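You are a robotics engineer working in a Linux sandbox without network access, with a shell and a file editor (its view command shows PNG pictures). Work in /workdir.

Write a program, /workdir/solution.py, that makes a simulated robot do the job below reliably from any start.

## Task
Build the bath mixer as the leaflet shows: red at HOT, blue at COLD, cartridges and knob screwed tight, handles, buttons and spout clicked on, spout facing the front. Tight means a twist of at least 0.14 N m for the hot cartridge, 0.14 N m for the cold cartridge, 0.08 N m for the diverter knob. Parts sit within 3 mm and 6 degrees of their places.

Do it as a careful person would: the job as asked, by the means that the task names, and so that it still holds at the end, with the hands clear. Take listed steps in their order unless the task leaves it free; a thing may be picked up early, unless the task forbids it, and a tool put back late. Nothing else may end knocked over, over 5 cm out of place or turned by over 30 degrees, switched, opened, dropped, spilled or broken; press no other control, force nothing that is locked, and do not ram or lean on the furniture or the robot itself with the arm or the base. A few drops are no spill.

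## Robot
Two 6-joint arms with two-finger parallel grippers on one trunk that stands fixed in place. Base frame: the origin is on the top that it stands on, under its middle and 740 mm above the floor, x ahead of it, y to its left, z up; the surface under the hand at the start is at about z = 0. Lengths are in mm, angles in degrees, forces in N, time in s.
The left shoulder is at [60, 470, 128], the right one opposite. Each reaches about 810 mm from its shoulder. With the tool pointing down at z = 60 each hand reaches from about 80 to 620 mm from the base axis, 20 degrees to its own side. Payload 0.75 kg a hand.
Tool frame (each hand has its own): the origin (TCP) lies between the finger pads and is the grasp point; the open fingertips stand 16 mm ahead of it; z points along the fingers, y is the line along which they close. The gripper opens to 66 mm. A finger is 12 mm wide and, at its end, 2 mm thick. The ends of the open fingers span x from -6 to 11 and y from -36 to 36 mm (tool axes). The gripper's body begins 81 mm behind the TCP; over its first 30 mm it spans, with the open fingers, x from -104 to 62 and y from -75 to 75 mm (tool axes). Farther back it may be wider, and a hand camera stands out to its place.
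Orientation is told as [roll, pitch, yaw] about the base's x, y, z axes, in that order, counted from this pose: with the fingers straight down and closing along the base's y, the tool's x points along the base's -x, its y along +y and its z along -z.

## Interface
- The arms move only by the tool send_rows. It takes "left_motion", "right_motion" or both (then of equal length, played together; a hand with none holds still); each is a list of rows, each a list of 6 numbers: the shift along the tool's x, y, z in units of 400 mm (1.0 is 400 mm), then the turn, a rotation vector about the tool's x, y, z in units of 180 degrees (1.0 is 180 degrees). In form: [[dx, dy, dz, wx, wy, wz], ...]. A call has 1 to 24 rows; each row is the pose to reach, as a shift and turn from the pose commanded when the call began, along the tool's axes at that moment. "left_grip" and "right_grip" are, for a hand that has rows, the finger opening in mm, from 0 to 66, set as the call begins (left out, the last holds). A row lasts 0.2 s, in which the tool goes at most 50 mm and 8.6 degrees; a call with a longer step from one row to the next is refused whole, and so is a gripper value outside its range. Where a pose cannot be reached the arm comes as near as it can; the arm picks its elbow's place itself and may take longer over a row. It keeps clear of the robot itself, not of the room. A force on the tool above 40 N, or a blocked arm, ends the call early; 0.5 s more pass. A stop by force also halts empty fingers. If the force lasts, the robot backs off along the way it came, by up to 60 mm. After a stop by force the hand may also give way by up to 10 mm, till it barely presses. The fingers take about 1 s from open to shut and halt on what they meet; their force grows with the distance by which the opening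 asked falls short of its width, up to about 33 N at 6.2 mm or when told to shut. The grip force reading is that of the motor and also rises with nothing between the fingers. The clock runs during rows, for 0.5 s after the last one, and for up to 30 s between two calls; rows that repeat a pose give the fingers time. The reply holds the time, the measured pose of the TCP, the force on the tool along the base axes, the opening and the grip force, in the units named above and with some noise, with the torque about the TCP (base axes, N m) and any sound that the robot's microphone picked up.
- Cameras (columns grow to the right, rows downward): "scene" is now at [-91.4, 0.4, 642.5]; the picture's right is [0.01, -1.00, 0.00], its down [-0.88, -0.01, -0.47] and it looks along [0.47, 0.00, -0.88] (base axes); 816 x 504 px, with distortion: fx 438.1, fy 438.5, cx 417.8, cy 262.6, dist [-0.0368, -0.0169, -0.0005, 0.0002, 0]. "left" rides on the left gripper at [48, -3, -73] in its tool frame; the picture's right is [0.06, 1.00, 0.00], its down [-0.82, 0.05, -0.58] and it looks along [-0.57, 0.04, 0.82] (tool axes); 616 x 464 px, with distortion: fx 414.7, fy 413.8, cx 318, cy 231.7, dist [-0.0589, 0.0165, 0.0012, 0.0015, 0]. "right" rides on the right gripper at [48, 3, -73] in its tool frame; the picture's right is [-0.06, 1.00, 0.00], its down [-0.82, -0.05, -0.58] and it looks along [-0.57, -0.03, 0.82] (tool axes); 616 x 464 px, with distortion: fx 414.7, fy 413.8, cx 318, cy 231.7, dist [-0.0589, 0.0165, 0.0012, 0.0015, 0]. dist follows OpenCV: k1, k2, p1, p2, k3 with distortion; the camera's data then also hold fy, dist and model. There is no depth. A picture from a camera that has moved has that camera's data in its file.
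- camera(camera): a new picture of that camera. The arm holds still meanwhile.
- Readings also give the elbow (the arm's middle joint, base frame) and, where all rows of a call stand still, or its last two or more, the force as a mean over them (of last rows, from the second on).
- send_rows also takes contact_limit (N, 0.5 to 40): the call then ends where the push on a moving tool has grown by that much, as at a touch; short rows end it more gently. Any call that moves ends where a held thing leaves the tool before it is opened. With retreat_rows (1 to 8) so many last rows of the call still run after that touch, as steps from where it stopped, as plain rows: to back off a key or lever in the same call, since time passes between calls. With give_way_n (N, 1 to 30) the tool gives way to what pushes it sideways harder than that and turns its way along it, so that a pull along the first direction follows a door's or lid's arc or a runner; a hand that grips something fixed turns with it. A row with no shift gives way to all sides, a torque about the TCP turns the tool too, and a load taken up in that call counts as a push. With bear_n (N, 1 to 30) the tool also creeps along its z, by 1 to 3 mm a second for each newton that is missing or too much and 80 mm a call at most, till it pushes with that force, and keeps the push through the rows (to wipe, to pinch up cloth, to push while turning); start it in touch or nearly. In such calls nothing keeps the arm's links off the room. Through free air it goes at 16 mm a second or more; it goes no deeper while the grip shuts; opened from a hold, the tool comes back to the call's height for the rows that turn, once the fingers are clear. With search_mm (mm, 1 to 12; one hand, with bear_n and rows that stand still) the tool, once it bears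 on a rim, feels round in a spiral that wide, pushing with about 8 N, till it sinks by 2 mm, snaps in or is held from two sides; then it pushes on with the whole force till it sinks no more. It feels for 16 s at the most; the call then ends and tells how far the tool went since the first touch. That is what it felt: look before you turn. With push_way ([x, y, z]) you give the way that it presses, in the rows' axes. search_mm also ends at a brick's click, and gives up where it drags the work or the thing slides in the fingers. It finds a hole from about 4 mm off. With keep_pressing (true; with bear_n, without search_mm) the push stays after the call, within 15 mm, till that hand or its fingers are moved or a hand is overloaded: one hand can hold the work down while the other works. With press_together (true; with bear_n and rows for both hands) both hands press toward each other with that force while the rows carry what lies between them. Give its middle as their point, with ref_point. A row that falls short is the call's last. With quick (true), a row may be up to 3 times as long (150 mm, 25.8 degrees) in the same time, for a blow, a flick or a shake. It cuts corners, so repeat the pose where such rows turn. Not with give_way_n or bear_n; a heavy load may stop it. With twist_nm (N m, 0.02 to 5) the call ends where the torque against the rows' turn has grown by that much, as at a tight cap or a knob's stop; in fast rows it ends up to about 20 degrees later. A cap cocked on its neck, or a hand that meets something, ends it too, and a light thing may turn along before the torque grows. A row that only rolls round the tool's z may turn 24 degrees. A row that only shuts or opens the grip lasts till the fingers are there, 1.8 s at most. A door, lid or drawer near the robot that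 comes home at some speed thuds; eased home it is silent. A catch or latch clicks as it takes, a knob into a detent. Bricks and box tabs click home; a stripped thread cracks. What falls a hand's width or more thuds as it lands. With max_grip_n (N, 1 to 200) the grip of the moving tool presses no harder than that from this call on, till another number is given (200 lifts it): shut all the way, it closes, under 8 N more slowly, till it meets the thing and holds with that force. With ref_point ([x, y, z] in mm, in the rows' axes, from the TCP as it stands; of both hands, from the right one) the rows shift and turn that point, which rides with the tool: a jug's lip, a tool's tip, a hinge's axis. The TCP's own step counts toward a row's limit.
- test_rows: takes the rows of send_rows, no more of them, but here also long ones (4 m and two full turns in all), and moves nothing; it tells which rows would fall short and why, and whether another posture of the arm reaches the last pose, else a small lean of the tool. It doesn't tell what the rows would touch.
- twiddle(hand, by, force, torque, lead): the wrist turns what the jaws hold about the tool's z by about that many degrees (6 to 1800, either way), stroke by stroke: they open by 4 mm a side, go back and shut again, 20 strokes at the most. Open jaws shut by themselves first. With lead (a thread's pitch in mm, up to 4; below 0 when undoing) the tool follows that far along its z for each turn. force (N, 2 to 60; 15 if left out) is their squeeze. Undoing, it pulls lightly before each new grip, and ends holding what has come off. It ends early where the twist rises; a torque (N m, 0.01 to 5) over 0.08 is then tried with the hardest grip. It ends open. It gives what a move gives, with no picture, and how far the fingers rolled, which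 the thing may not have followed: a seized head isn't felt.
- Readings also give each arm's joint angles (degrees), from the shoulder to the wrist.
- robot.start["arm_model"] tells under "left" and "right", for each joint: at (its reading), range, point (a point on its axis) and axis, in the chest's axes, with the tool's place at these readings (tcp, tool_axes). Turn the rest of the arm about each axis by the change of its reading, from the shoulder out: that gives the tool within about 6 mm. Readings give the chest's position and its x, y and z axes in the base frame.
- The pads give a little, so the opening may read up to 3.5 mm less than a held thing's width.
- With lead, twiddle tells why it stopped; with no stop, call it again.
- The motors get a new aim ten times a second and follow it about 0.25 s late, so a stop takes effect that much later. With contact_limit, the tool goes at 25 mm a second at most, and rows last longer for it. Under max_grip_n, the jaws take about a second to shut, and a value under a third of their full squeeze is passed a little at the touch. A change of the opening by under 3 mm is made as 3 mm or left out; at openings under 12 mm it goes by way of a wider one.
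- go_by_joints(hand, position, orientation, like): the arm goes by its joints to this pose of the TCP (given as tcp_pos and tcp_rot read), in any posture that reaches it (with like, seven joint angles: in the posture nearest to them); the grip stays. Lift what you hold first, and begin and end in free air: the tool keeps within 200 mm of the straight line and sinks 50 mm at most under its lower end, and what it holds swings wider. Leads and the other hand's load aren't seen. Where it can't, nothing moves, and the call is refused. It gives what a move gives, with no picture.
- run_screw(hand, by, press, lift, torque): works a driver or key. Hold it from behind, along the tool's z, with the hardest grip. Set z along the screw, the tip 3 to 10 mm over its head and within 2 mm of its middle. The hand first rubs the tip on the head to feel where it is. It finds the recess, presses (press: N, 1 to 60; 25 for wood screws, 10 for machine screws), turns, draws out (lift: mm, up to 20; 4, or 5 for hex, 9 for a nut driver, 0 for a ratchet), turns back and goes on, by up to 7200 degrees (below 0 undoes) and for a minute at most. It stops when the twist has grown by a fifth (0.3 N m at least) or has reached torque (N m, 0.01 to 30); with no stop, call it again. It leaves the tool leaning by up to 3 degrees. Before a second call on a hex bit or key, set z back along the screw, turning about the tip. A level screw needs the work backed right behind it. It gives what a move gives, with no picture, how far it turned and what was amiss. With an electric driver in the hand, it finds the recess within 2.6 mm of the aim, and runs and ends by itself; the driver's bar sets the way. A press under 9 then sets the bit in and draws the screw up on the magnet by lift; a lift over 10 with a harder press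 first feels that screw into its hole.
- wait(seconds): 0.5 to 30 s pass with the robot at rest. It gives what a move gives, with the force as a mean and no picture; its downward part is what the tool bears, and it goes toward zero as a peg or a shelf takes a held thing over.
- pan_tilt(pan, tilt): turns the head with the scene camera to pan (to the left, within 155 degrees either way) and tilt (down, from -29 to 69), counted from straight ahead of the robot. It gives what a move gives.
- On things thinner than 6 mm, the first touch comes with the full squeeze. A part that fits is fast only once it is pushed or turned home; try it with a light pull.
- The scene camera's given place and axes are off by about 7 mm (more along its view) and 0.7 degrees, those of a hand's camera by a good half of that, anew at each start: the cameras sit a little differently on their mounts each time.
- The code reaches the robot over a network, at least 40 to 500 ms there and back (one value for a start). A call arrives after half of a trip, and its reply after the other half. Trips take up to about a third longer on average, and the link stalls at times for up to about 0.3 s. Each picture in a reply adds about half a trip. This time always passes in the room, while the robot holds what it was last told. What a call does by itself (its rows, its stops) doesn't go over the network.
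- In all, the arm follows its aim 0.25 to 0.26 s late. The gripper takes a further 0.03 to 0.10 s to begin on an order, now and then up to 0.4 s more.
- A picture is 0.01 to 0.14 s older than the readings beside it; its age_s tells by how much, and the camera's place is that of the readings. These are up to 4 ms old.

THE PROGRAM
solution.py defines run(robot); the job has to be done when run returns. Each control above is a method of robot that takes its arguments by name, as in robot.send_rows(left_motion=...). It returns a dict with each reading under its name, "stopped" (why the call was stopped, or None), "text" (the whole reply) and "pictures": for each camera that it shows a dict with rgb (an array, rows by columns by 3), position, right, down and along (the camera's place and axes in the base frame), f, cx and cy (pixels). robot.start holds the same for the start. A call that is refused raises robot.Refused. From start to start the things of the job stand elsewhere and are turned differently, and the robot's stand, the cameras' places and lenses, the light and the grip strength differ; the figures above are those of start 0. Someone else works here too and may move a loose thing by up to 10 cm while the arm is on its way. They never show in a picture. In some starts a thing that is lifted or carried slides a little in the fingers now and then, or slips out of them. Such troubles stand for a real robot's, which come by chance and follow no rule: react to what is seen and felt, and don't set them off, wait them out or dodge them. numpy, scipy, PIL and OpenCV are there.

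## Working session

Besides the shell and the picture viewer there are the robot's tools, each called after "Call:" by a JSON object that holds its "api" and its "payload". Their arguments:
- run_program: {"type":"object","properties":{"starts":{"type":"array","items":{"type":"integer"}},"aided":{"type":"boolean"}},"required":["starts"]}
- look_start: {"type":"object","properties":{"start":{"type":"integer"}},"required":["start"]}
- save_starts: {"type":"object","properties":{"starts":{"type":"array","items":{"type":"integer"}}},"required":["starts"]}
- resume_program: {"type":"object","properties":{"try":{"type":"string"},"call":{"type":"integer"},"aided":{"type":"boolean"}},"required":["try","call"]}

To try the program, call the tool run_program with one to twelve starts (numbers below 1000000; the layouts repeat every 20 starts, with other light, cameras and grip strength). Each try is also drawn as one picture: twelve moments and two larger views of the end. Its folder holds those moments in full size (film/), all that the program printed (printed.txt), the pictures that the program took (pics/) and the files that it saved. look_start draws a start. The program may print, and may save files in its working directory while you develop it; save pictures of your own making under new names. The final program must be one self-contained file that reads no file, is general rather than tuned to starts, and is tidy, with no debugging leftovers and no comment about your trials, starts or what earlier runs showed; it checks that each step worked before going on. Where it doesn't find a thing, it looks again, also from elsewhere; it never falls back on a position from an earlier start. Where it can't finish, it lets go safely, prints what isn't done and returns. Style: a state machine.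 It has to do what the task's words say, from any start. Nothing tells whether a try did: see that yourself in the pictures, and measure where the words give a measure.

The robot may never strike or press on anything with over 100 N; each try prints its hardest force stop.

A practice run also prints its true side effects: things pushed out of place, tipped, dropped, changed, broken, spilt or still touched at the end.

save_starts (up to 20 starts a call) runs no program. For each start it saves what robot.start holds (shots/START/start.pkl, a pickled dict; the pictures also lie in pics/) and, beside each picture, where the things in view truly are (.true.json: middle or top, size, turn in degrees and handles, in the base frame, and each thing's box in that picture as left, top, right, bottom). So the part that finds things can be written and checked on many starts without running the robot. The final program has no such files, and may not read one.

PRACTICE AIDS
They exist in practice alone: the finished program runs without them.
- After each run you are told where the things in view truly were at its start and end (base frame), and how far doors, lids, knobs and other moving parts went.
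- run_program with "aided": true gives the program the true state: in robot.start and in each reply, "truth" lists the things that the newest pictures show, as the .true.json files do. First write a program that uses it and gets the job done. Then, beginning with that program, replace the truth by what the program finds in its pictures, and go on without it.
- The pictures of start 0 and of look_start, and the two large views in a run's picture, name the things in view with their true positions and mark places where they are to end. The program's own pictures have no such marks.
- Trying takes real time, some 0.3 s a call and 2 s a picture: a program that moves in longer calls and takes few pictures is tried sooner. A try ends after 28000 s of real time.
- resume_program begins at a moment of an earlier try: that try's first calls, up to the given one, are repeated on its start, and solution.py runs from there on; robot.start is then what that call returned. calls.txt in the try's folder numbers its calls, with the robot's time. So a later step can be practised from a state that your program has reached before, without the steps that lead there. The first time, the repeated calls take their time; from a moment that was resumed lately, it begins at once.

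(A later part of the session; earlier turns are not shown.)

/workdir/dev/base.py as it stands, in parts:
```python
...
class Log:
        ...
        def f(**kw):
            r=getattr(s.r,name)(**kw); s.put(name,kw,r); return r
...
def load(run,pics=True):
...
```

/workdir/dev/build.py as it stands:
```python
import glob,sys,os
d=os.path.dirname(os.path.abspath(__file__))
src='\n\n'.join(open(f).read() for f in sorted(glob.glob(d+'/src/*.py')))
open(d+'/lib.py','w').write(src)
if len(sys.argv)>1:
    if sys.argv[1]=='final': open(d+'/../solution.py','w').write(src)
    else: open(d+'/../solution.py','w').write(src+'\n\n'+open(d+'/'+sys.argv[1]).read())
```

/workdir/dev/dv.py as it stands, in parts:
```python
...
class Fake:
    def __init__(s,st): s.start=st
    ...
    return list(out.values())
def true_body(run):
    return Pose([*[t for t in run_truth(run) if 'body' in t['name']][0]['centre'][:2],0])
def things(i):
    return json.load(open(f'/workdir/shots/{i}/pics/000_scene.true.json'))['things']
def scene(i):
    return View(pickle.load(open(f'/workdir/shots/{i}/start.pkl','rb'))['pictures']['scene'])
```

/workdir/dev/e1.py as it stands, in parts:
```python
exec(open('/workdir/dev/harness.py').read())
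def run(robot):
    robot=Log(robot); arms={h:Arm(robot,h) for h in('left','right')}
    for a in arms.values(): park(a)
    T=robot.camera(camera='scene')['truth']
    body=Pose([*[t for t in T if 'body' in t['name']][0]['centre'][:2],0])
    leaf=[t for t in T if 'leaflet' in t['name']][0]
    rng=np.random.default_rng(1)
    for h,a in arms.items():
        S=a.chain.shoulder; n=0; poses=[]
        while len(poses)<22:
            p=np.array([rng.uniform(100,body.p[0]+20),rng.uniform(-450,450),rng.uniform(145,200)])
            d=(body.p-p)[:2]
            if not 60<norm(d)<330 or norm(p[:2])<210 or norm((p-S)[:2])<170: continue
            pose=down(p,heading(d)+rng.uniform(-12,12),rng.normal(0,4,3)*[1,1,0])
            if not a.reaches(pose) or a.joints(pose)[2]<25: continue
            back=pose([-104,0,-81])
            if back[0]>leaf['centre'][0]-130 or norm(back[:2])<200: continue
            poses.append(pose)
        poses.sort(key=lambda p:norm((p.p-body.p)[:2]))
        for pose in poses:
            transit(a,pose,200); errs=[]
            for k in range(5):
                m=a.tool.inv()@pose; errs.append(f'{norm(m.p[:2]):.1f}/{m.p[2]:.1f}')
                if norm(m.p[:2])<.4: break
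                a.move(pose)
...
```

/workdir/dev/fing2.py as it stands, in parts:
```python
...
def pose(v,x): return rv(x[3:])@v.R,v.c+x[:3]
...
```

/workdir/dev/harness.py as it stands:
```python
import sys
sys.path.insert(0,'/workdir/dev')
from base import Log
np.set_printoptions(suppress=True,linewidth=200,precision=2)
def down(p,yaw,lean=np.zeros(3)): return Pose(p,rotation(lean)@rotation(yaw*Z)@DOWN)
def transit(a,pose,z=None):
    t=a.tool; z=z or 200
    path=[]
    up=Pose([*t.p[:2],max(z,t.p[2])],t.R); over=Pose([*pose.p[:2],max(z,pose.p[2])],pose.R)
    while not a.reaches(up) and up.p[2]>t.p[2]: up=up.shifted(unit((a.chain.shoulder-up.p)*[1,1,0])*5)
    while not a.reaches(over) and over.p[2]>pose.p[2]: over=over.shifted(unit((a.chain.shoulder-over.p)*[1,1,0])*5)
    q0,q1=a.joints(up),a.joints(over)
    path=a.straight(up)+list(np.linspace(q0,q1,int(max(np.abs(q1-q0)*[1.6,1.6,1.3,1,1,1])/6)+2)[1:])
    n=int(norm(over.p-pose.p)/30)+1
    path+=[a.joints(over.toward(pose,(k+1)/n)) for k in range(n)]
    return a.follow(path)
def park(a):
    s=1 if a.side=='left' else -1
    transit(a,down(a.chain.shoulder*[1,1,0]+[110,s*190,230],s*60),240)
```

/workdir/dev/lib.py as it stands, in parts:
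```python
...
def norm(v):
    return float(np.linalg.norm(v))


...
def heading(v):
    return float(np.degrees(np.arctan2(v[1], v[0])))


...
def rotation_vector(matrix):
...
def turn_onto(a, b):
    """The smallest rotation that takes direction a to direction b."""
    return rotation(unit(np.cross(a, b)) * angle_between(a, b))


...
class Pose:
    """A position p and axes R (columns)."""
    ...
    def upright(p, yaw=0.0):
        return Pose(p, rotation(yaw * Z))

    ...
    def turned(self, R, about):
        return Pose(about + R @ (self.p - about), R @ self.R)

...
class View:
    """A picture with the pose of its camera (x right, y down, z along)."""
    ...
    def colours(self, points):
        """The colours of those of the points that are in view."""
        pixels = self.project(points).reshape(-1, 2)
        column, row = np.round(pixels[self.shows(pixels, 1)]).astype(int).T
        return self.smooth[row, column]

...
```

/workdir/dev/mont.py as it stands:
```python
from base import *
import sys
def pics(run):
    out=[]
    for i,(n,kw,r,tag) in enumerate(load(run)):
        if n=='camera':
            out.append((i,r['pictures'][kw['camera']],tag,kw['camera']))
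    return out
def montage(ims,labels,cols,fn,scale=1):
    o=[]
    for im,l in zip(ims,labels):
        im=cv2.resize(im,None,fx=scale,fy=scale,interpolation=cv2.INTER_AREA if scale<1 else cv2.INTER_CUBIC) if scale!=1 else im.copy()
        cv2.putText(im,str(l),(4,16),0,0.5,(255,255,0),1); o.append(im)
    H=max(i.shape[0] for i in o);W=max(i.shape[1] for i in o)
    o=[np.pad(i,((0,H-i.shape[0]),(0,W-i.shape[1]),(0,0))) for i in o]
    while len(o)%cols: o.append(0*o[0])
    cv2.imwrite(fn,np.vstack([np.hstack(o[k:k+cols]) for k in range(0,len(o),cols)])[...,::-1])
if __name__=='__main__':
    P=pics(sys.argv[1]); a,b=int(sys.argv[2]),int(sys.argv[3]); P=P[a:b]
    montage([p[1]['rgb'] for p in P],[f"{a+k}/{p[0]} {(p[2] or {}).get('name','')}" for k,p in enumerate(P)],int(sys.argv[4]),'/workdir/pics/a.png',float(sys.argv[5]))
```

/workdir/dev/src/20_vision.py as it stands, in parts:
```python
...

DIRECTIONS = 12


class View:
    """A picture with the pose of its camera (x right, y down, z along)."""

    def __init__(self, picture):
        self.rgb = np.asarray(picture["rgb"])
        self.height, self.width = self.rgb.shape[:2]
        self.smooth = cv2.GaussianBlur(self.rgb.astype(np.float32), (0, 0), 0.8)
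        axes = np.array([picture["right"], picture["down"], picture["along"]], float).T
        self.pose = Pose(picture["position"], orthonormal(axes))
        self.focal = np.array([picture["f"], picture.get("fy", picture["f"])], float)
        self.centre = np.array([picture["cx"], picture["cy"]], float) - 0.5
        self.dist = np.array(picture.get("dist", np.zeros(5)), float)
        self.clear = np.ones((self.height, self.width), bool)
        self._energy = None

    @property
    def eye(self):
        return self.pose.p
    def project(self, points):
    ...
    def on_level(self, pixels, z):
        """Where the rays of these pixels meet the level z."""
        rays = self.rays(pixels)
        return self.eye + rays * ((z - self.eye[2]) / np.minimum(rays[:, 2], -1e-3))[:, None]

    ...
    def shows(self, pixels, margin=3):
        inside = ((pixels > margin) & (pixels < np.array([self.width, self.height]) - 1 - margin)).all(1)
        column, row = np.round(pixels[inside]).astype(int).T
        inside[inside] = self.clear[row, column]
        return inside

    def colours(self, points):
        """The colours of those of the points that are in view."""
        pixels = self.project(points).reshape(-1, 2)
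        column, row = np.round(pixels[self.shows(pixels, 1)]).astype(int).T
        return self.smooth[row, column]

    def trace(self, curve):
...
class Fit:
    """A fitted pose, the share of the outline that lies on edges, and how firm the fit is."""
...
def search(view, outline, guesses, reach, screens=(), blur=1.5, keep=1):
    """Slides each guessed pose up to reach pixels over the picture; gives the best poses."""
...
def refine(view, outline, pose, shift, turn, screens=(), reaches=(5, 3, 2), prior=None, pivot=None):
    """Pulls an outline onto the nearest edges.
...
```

View /workdir/pics/a.png

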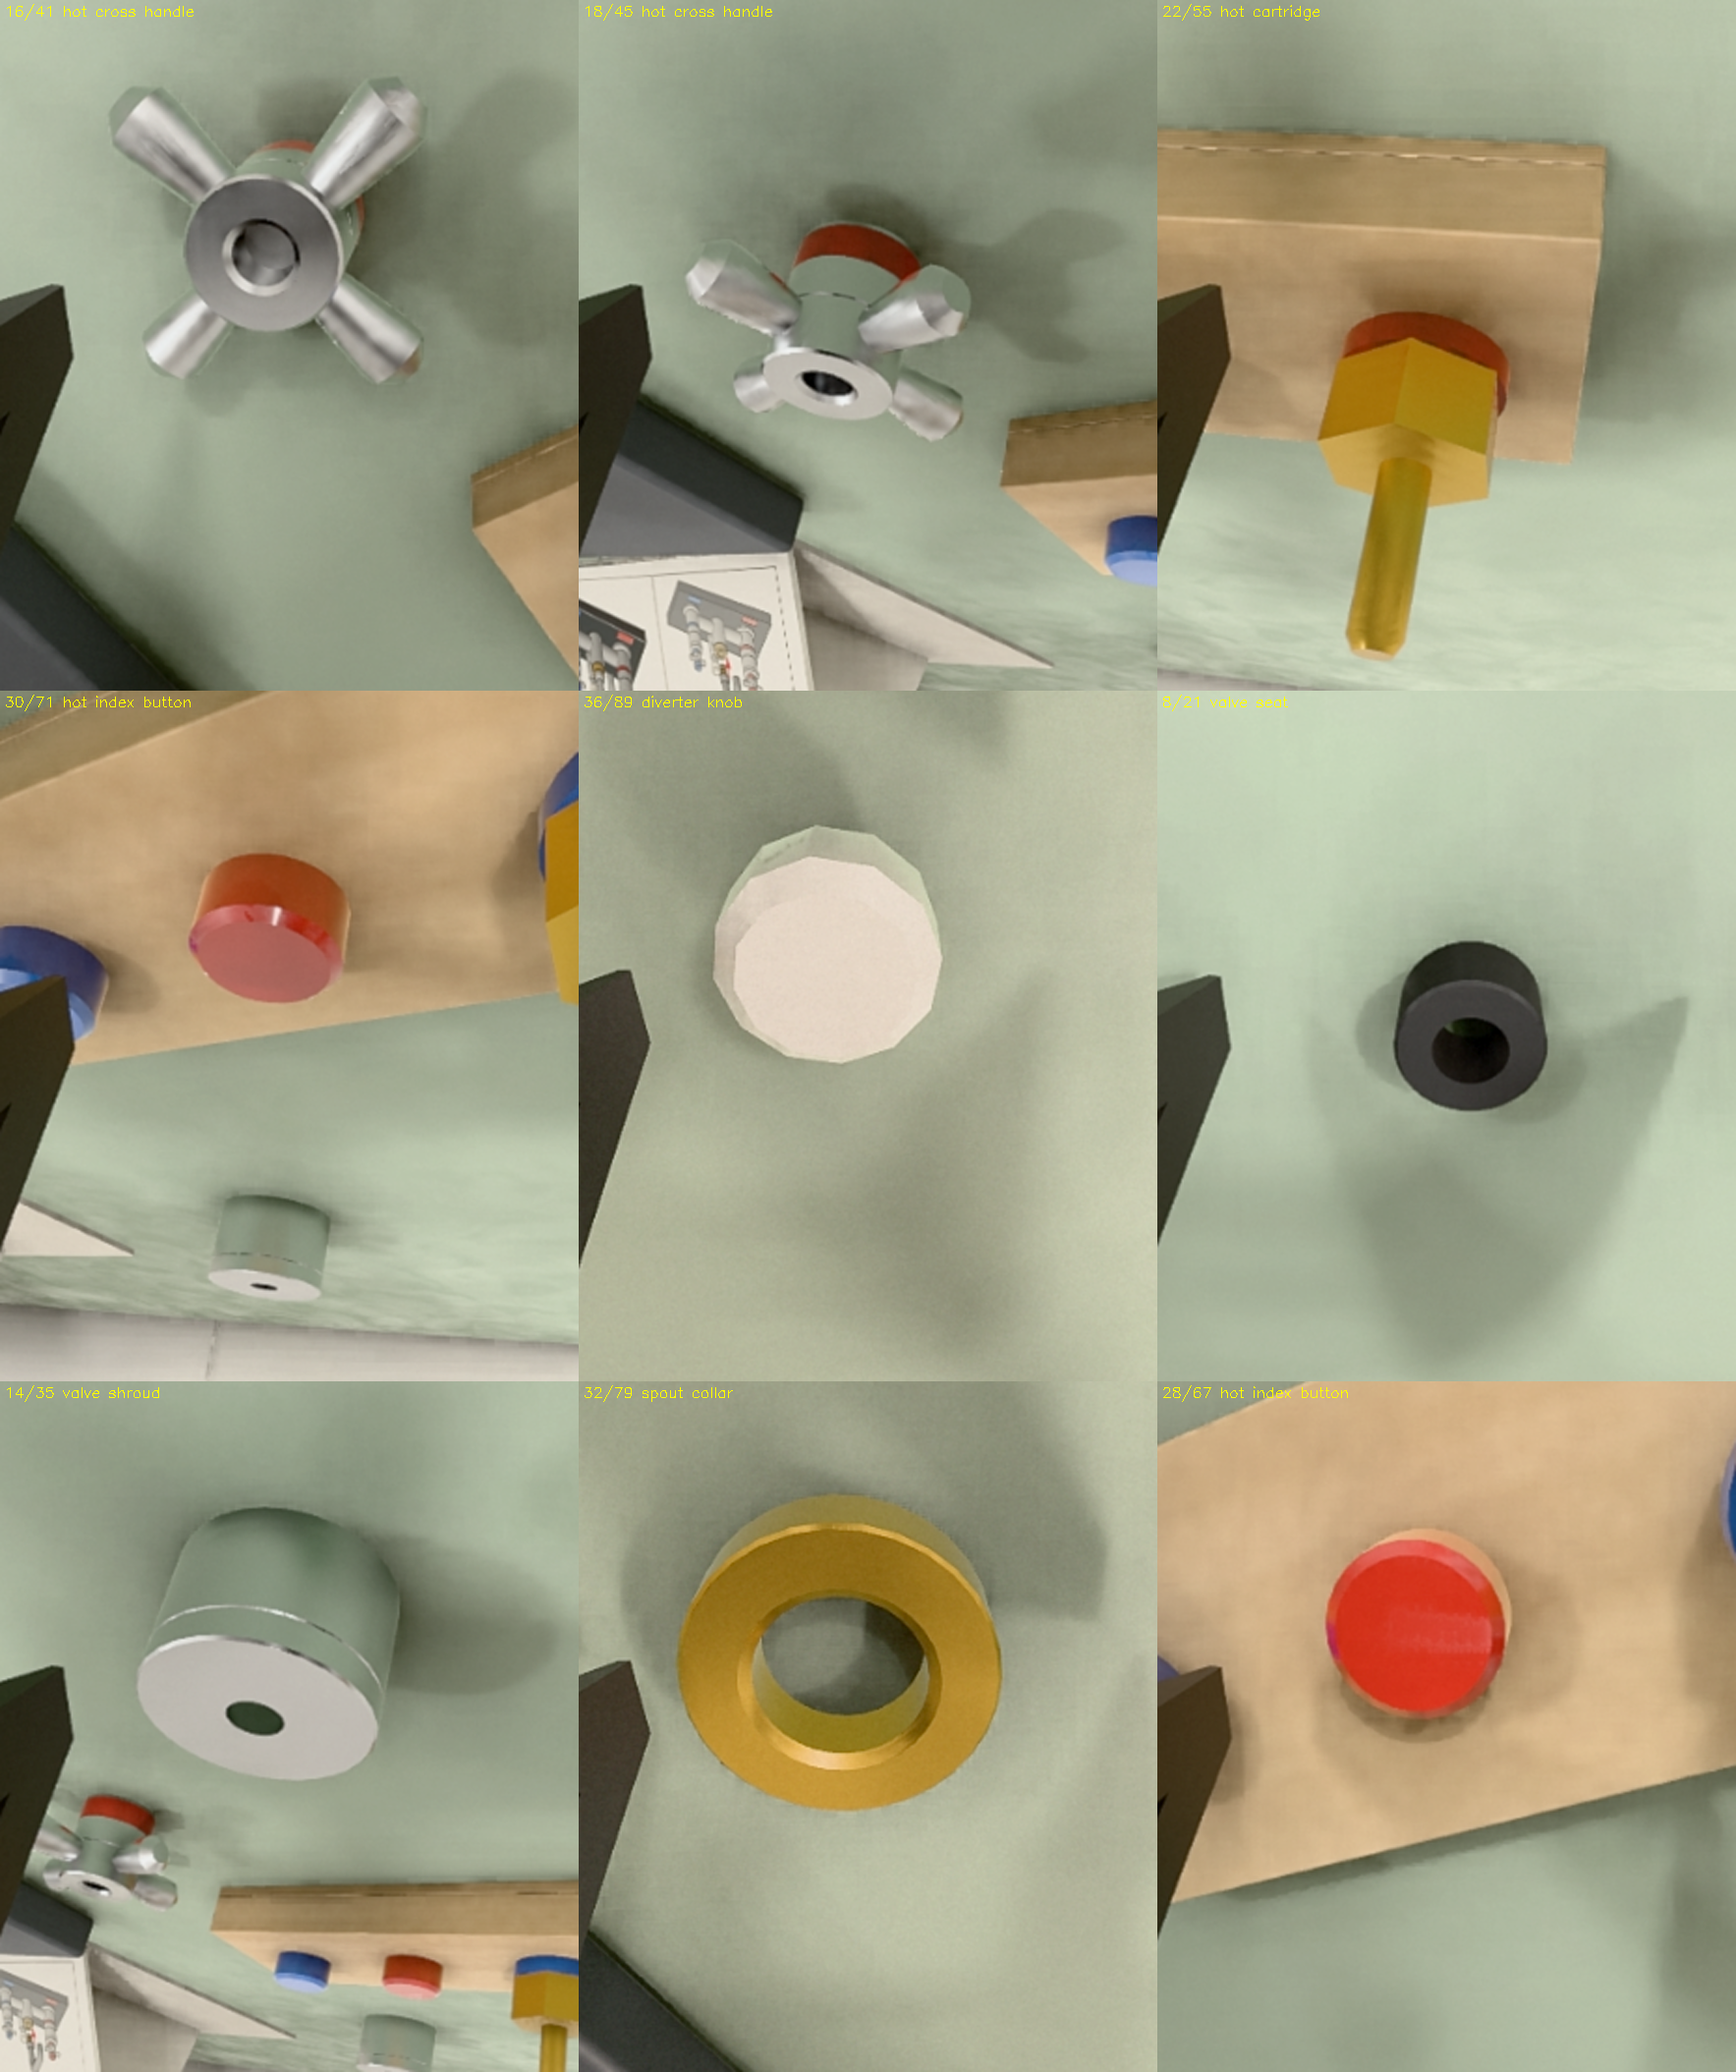

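```bash
cd /workdir/dev; python3 - <<'E'
from dv import *
import collections
D=collections.defaultdict(list)
for i in range(20):
    v=scene(i); g=np.mgrid[50:500:10,-380:380:10].reshape(2,-1).T
    c=v.colours(np.c_[g,0*g[:,0]]); c=c[c[:,1]>50]; ch=np.log(c[:,[0,2]]/c[:,1:2]); m=np.median(ch,0); tab=np.median(c[np.linalg.norm(ch-m,axis=1)<.05],0)
    T=things(i)
    def add(n,c): D[n].append(np.r_[np.log(c.mean()/tab.mean()),np.log((c[[0,2]]+8)/(c[1]+8))-np.log((tab[[0,2]]+8)/(tab[1]+8))])
    for t in T:
        b=t['box']; n=t['name']; cr=v.smooth[max(b[1],0):b[3]+1,max(b[0],0):b[2]+1].reshape(-1,3)
        r=(cr+8)/(tab+8); a=np.log(r[:,0]/r[:,1]); bb=np.log(r[:,2]/r[:,1]); L=r.mean(1)
        top=lambda s,q:np.median(cr[s>=np.quantile(s,q)],0)
        if 'seat' in n: add('seat',top(-L,.7))
        if 'knob' in n: add('knob',top(L,.7))
        if 'collar' in n: add('collar',top(-bb,.7))
        if 'hot cart' in n: add('cart',top(-bb,.8))
        if 'hot index' in n: add('red',top(a,.7))
        if 'cold index' in n: add('blue',top(bb,.7))
        if 'shroud' in n: add('shroud',top(a+bb,.7))
        if 'cross' in n: add('handle',top(a+bb,.85))
        if 'cartridge block' in n: add('wood',np.median(cr[(a>.2)&(bb>-.3)],0))
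        if 'leaflet' in n: add('paper',top(L,.8))
    D['table'].append(np.r_[0,np.percentile(ch-m,20,axis=0)]);D['table'].append(np.r_[0,np.percentile(ch-m,80,axis=0)])
for n,d in D.items(): print(n,len(d),np.min(d,0),np.median(d,0),np.max(d,0))
E
```

```text
seat 40 [-2.98 -0.15 -0.29] [-2.1   0.03 -0.07] [-1.64  0.17  0.07]
shroud 40 [-0.88  0.09  0.05] [0.04 0.1  0.11] [0.17 0.14 0.14]
collar 20 [-0.68  0.25 -1.14] [-0.49  0.31 -1.01] [-0.33  0.33 -0.79]
cart 20 [-0.81  0.39 -1.75] [-0.67  0.45 -1.68] [-0.57  0.47 -1.45]
handle 40 [-0.3   0.09  0.09] [-0.07  0.1   0.12] [0.22 0.12 0.14]
red 20 [-0.59  0.9  -0.22] [-0.38  0.97 -0.  ] [-0.15  1.38  0.04]
blue 20 [-0.5  -0.69  0.51] [-0.27 -0.27  0.58] [-0.11 -0.19  0.72]
knob 20 [0.3  0.06 0.08] [0.39 0.11 0.1 ] [0.5  0.13 0.12]
wood 19 [-0.3   0.29 -0.24] [-0.18  0.3  -0.19] [-0.    0.33 -0.17]
table 40 [ 0.   -0.01 -0.05] [ 0.  0. -0.] [0.   0.08 0.02]
paper 5 [0.28 0.11 0.09] [0.39 0.12 0.09] [0.44 0.13 0.11]
```

```bash
cd /workdir/dev; python3 - <<'E'
import re
s=open('src/20_vision.py').read()
s=s.replace('''DIRECTIONS = 12

''','''DIRECTIONS = 12


def ramp(values, low, high):
    return np.clip((values - low) / (high - low), 0, 1)


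def table_colour(rgb):
    """The colour of the green table top in a picture that shows a fair part of it."""
    pixels = rgb.reshape(-1, 3)[::7] + 1.0
    pixels = pixels[pixels[:, 1] > 45]
    red, blue = np.log(pixels[:, [0, 2]] / pixels[:, 1:2]).T
    plain = (red < 0.15) & (np.abs(blue + 0.2) < 0.45)
    pixels, tint = pixels[plain], (red + blue)[plain]
    level = np.percentile(tint, 15)
    for _ in range(4):
        level = np.median(tint[np.abs(tint - level) < 0.07])
    return np.median(pixels[np.abs(tint - level) < 0.07], axis=0)

''')
s=s.replace('''    def __init__(self, picture):
        self.rgb''','''    def __init__(self, picture, table=None):
        self.rgb''')
s=s.replace('''        self._energy = None

''','''        self.table = table_colour(self.smooth) if table is None else table
        self._energy = self._paints = None

''',1)
s=s.replace('''    def colours(self, points):
        """The colours of those of the points that are in view."""
        pixels = self.project(points).reshape(-1, 2)
        column, row = np.round(pixels[self.shows(pixels, 1)]).astype(int).T
        return self.smooth[row, column]
''','''    def paints(self):
        """For each paint a map, from 0 to 1, of how well the pixels match it."""
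        if self._paints is None:
            ratio = np.log((self.smooth + 8) / (self.table + 8)).astype(np.float32)
            light, red, blue = ratio[..., 1], ratio[..., 0] - ratio[..., 1], ratio[..., 2] - ratio[..., 1]
            lit = ramp(ratio.max(2), -1.5, -1.0)
            plain = ramp(np.hypot(red - 0.1, blue - 0.1), 0.16, 0.09)
            self._paints = {
                "table": ramp(np.hypot(red, 0.7 * blue + 0.01), 0.1, 0.05) * lit,
                "black": ramp(ratio.max(2), -0.8, -1.3),
                "chrome": plain * ramp(red + blue, 0.04, 0.13) * ramp(light, -1.7, -1.2),
                "white": plain * ramp(red + blue, 0.04, 0.12) * ramp(light, -0.1, 0.2),
                "brass": ramp(blue, -0.35, -0.6) * ramp(red, 0.1, 0.2) * ramp(red, 0.85, 0.65) * lit,
                "wood": ramp(np.hypot(red - 0.32, 0.6 * (blue + 0.22)), 0.2, 0.12) * lit,
                "red": ramp(red + 0.35 * np.minimum(blue, 0), 0.35, 0.6) * lit,
                "blue": ramp(blue - red, 0.2, 0.45) * ramp(blue, 0.1, 0.25) * ramp(ratio[..., 2], -1.6, -1.1)}
        return self._paints

    def match(self, paint, points):
        """How well those of the points that are in view match a paint."""
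        pixels = self.project(points).reshape(-1, 2)
        column, row = np.round(pixels[self.shows(pixels, 1)]).astype(int).T
        return self.paints()[paint][row, column]

    def patches(self, paint, least=4):
        """The middle pixels of the patches of a paint."""
        _, _, sizes, middles = cv2.connectedComponentsWithStats((self.paints()[paint] > 0.5).astype(np.uint8))
        return middles[1:][sizes[1:, cv2.CC_STAT_AREA] >= least]
''')
open('src/20_vision.py','w').write(s)
E
cat >> src/30_body.py <<'E'


def find_body(view, screens=()):
    """Finds the body in the head's picture, from a red and a blue patch as far apart as its labels."""
    if not len(view.patches("red")) or not len(view.patches("blue")):
        return Fit(Pose())
    guesses = []
    for hot in view.on_level(view.patches("red"), 22):
        for cold in view.on_level(view.patches("blue"), 22):
            if abs(norm(hot - cold) - 180) < 35:
                front = Pose.upright((hot + cold) / 2 * [1, 1, 0], heading(hot - cold) - 90)
                guesses += [(front @ Pose.upright([57.5, 0, 0], turn)) for turn in (-3, 0, 3)]
    plate = np.array([[x, y, 22] for x in (-35, 30, 60) for y in (-135, -45, 45, 135)])
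    guesses = [guess for guess in guesses if np.sum(view.match("table", guess(plate))) < 5]
    fits = [refine(view, body_outline, guess, (30, 30, 7), (0.5, 0.5, 5), screens, (4, 3, 2, 1.5))
            for guess in search(view, body_outline, guesses, 16, screens, keep=3)]
    return max(fits, key=lambda fit: fit.support * fit.count, default=Fit(Pose()))
E
python3 build.py; cat > t3.py <<'E'
from dv import *
ims=[]
for i in range(20):
    v=scene(i); t=time.time(); f=find_body(v); b=[t for t in things(i) if 'body' in t['name']]
    level=turn_onto(f.pose.R[:,2],Z); p=f.pose.turned(level,v.eye); 
    print(i,v.table.round(),f.pose.p-([*b[0]['centre'][:2],0] if b else 0),rotation_vector(f.pose.R),round(f.support,2),f.count,p.p,round(time.time()-t,2))
    if i in(2,8,14,15):
        P=v.paints(); im=np.zeros_like(v.smooth)
        for k,c in dict(table=(0,90,0),black=(60,0,90),chrome=(120,120,120),white=(130,130,130),brass=(255,220,0),wood=(160,100,40),red=(255,0,0),blue=(0,80,255)).items(): im+=P[k][...,None]*np.float32(c)
        ims.append(im.clip(0,255).astype(np.uint8))
montage(ims,range(9),2,'../pics/a.png',1)
E
python3 t3.py
```

```text
0 [174. 189. 152.] [-2.67  2.96  6.15] [ 0.24 -0.22  0.87] 0.72 548 [314.9  -99.69   5.  ] 0.2
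1 [161. 168. 140.] [ 0.64  1.   -0.86] [-0.03  0.14  0.3 ] 0.7 552 [372.22 -48.67   0.26] 0.17
2 [185. 182. 137.] [ -1.49   3.58 -10.15] [-0.16  0.32  0.55] 0.66 549 [372.13 -44.61  -7.69] 0.17
3 [169. 181. 152.] [312.98   5.34  16.98] [ 0.05 -0.17  0.09] 0.68 552 [311.16   4.83  15.81] 0.23
4 [132. 143. 117.] [-12.16   5.09  -2.56] [0.31 0.21 0.5 ] 0.71 550 [360.26 -48.4   -0.69] 0.16
5 [159. 165. 135.] [ 0.1   3.16 -5.14] [ 0.19 -0.1   0.07] 0.67 553 [318.99  50.95  -5.94] 0.21
6 [137. 152. 126.] [-14.36  -3.92   3.53] [0.06 0.57 0.04] 0.62 552 [ 312.08 -104.57    7.54] 0.23
7 [181. 198. 161.] [ 8.11  4.44 -5.67] [ 0.33 -0.3   0.23] 0.7 553 [374.7  -99.33  -7.55] 0.19
8 [138. 148. 113.] [ 3.92  8.73 13.5 ] [ 0.63 -0.29 -0.49] 0.68 554 [370.66   1.76  10.93] 0.2
9 [158. 164. 129.] [-0.95 -0.02  6.12] [ 0.38 -0.26 -0.61] 0.73 549 [366.18 -54.26   4.42] 0.19
10 [182. 189. 152.] [371.54   2.98   5.28] [0.03 0.14 0.23] 0.68 554 [373.04   2.7    6.39] 0.17
11 [162. 182. 156.] [12.52 -3.95  4.36] [-0.2  -0.26  0.16] 0.69 540 [ 379.63 -151.71    1.76] 0.19
12 [184. 200. 169.] [12.37 -3.55  1.67] [-0.07 -0.19  0.39] 0.68 549 [380.28 -52.74   0.05] 0.19
13 [146. 163. 137.] [  6.3   12.69 -10.31] [ 0.68 -0.02 -0.24] 0.66 550 [326.01 -45.14 -10.  ] 0.23
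14 [144. 163. 141.] [ 8.06 -5.91 -3.1 ] [-0.11  0.05 -0.13] 0.64 549 [378.66 -54.71  -2.79] 0.25
15 [160. 180. 161.] [-2.97  3.72 12.75] [ 0.15 -0.05  0.13] 0.67 553 [366.5  -47.97  12.46] 0.18
16 [147. 162. 134.] [ 1.41  5.89 -3.61] [0.23 0.14 0.09] 0.7 553 [373.   -96.76  -2.1 ] 0.19
17 [130. 148. 125.] [-2.86 -9.24  4.45] [-0.18  0.21 -0.05] 0.72 549 [369.5  -57.18   5.91] 0.31
18 [151. 163. 135.] [-3.54 -6.44 15.88] [-0.09 -0.3  -0.38] 0.7 554 [363.12  -5.41  13.42] 0.2
19 [169. 183. 150.] [378.4  -50.56  -0.74] [-0.11 -0.02 -0.03] 0.71 549 [378.2  -49.26  -0.99] 0.18
```

View /workdir/pics/a.png

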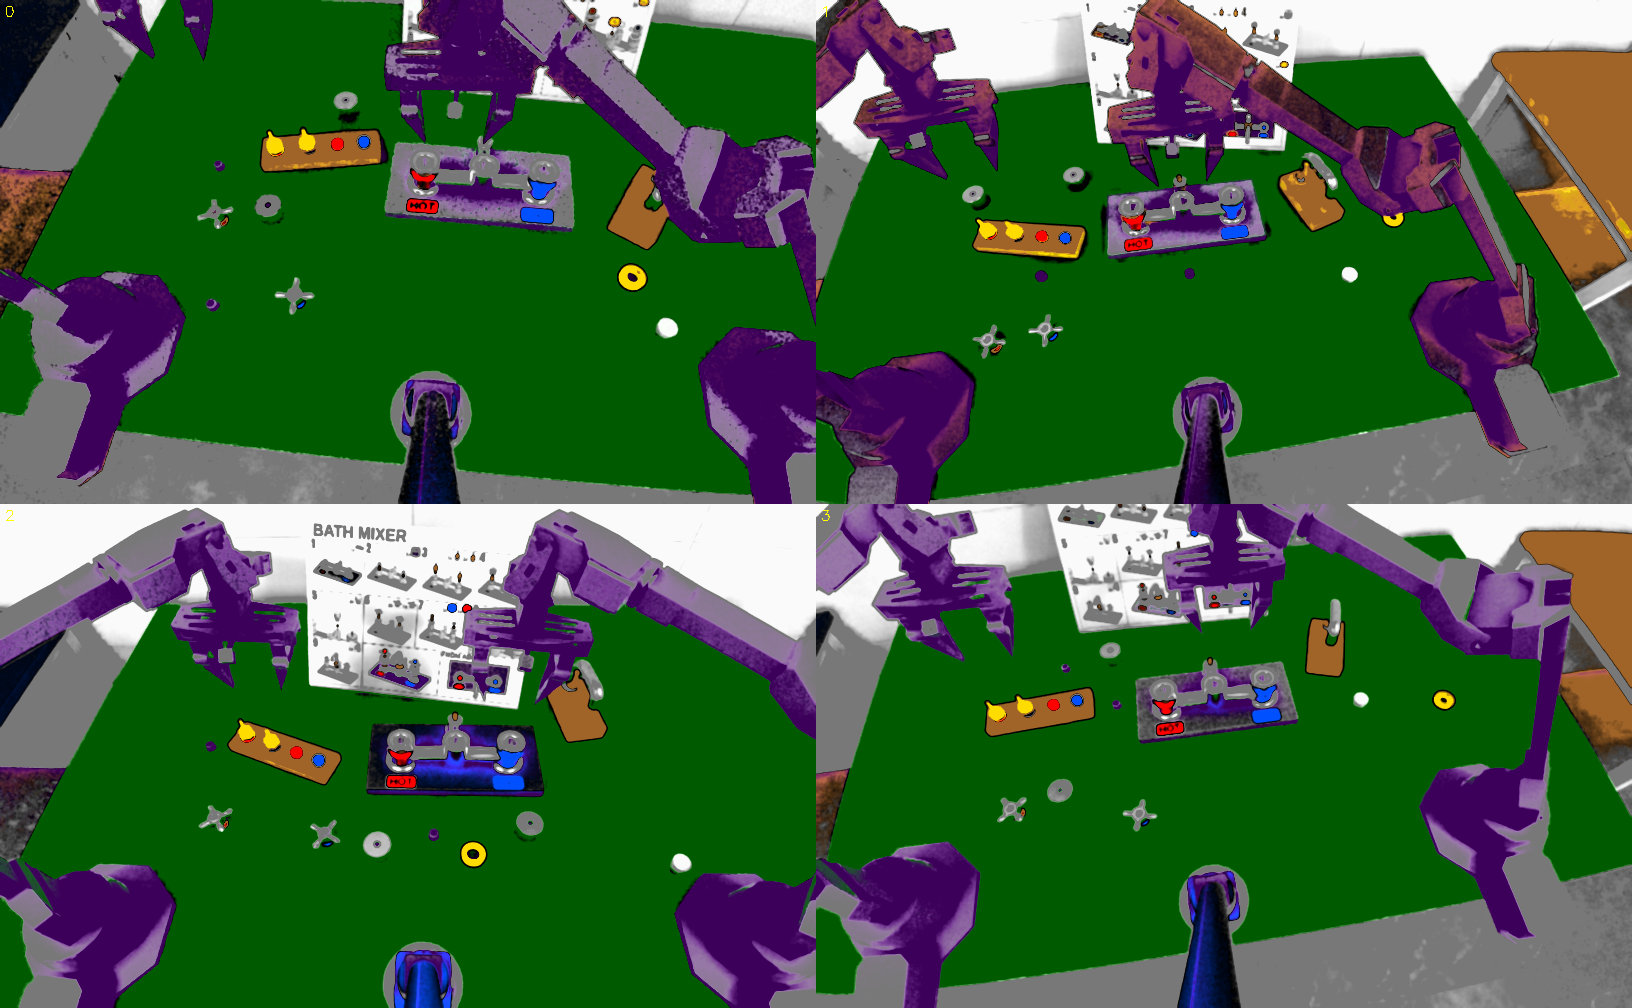

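```bash
cd /workdir/dev; python3 - <<'E'
s=open('e1.py').read()
s=s.replace('''    T=robot.camera(camera='scene')['truth']
    body=Pose([*[t for t in T if 'body' in t['name']][0]['centre'][:2],0])
    leaf=[t for t in T if 'leaflet' in t['name']][0]
''','''    body=grid_body(robot.camera(camera='scene')['pictures']['scene'])
''').replace("leaf['centre'][0]-130","body.p[0]+110")
open('e1.py','w').write(s)
open('harness.py','a').write('''
def grid_body(pic):
    p=find_body(View(pic)).pose.p
    return Pose([round((p[0]-20)/50)*50+20,round(p[1]/50)*50,0])
''')
s=open('dv.py').read()
s=s[:s.index('def true_body')]+'''def true_body(run):
    p=find_body(View([r for n,kw,r,t in load(run) if 'scene' in (r.get('pictures') or {})][-1 if 0 else 0]['pictures']['scene'])).pose.p
    return Pose([round((p[0]-20)/50)*50+20,round(p[1]/50)*50,0])
'''+s[s.index('def things'):]
open('dv.py','w').write(s)
E
python3 build.py e1.py
```

```text
(no output)
```

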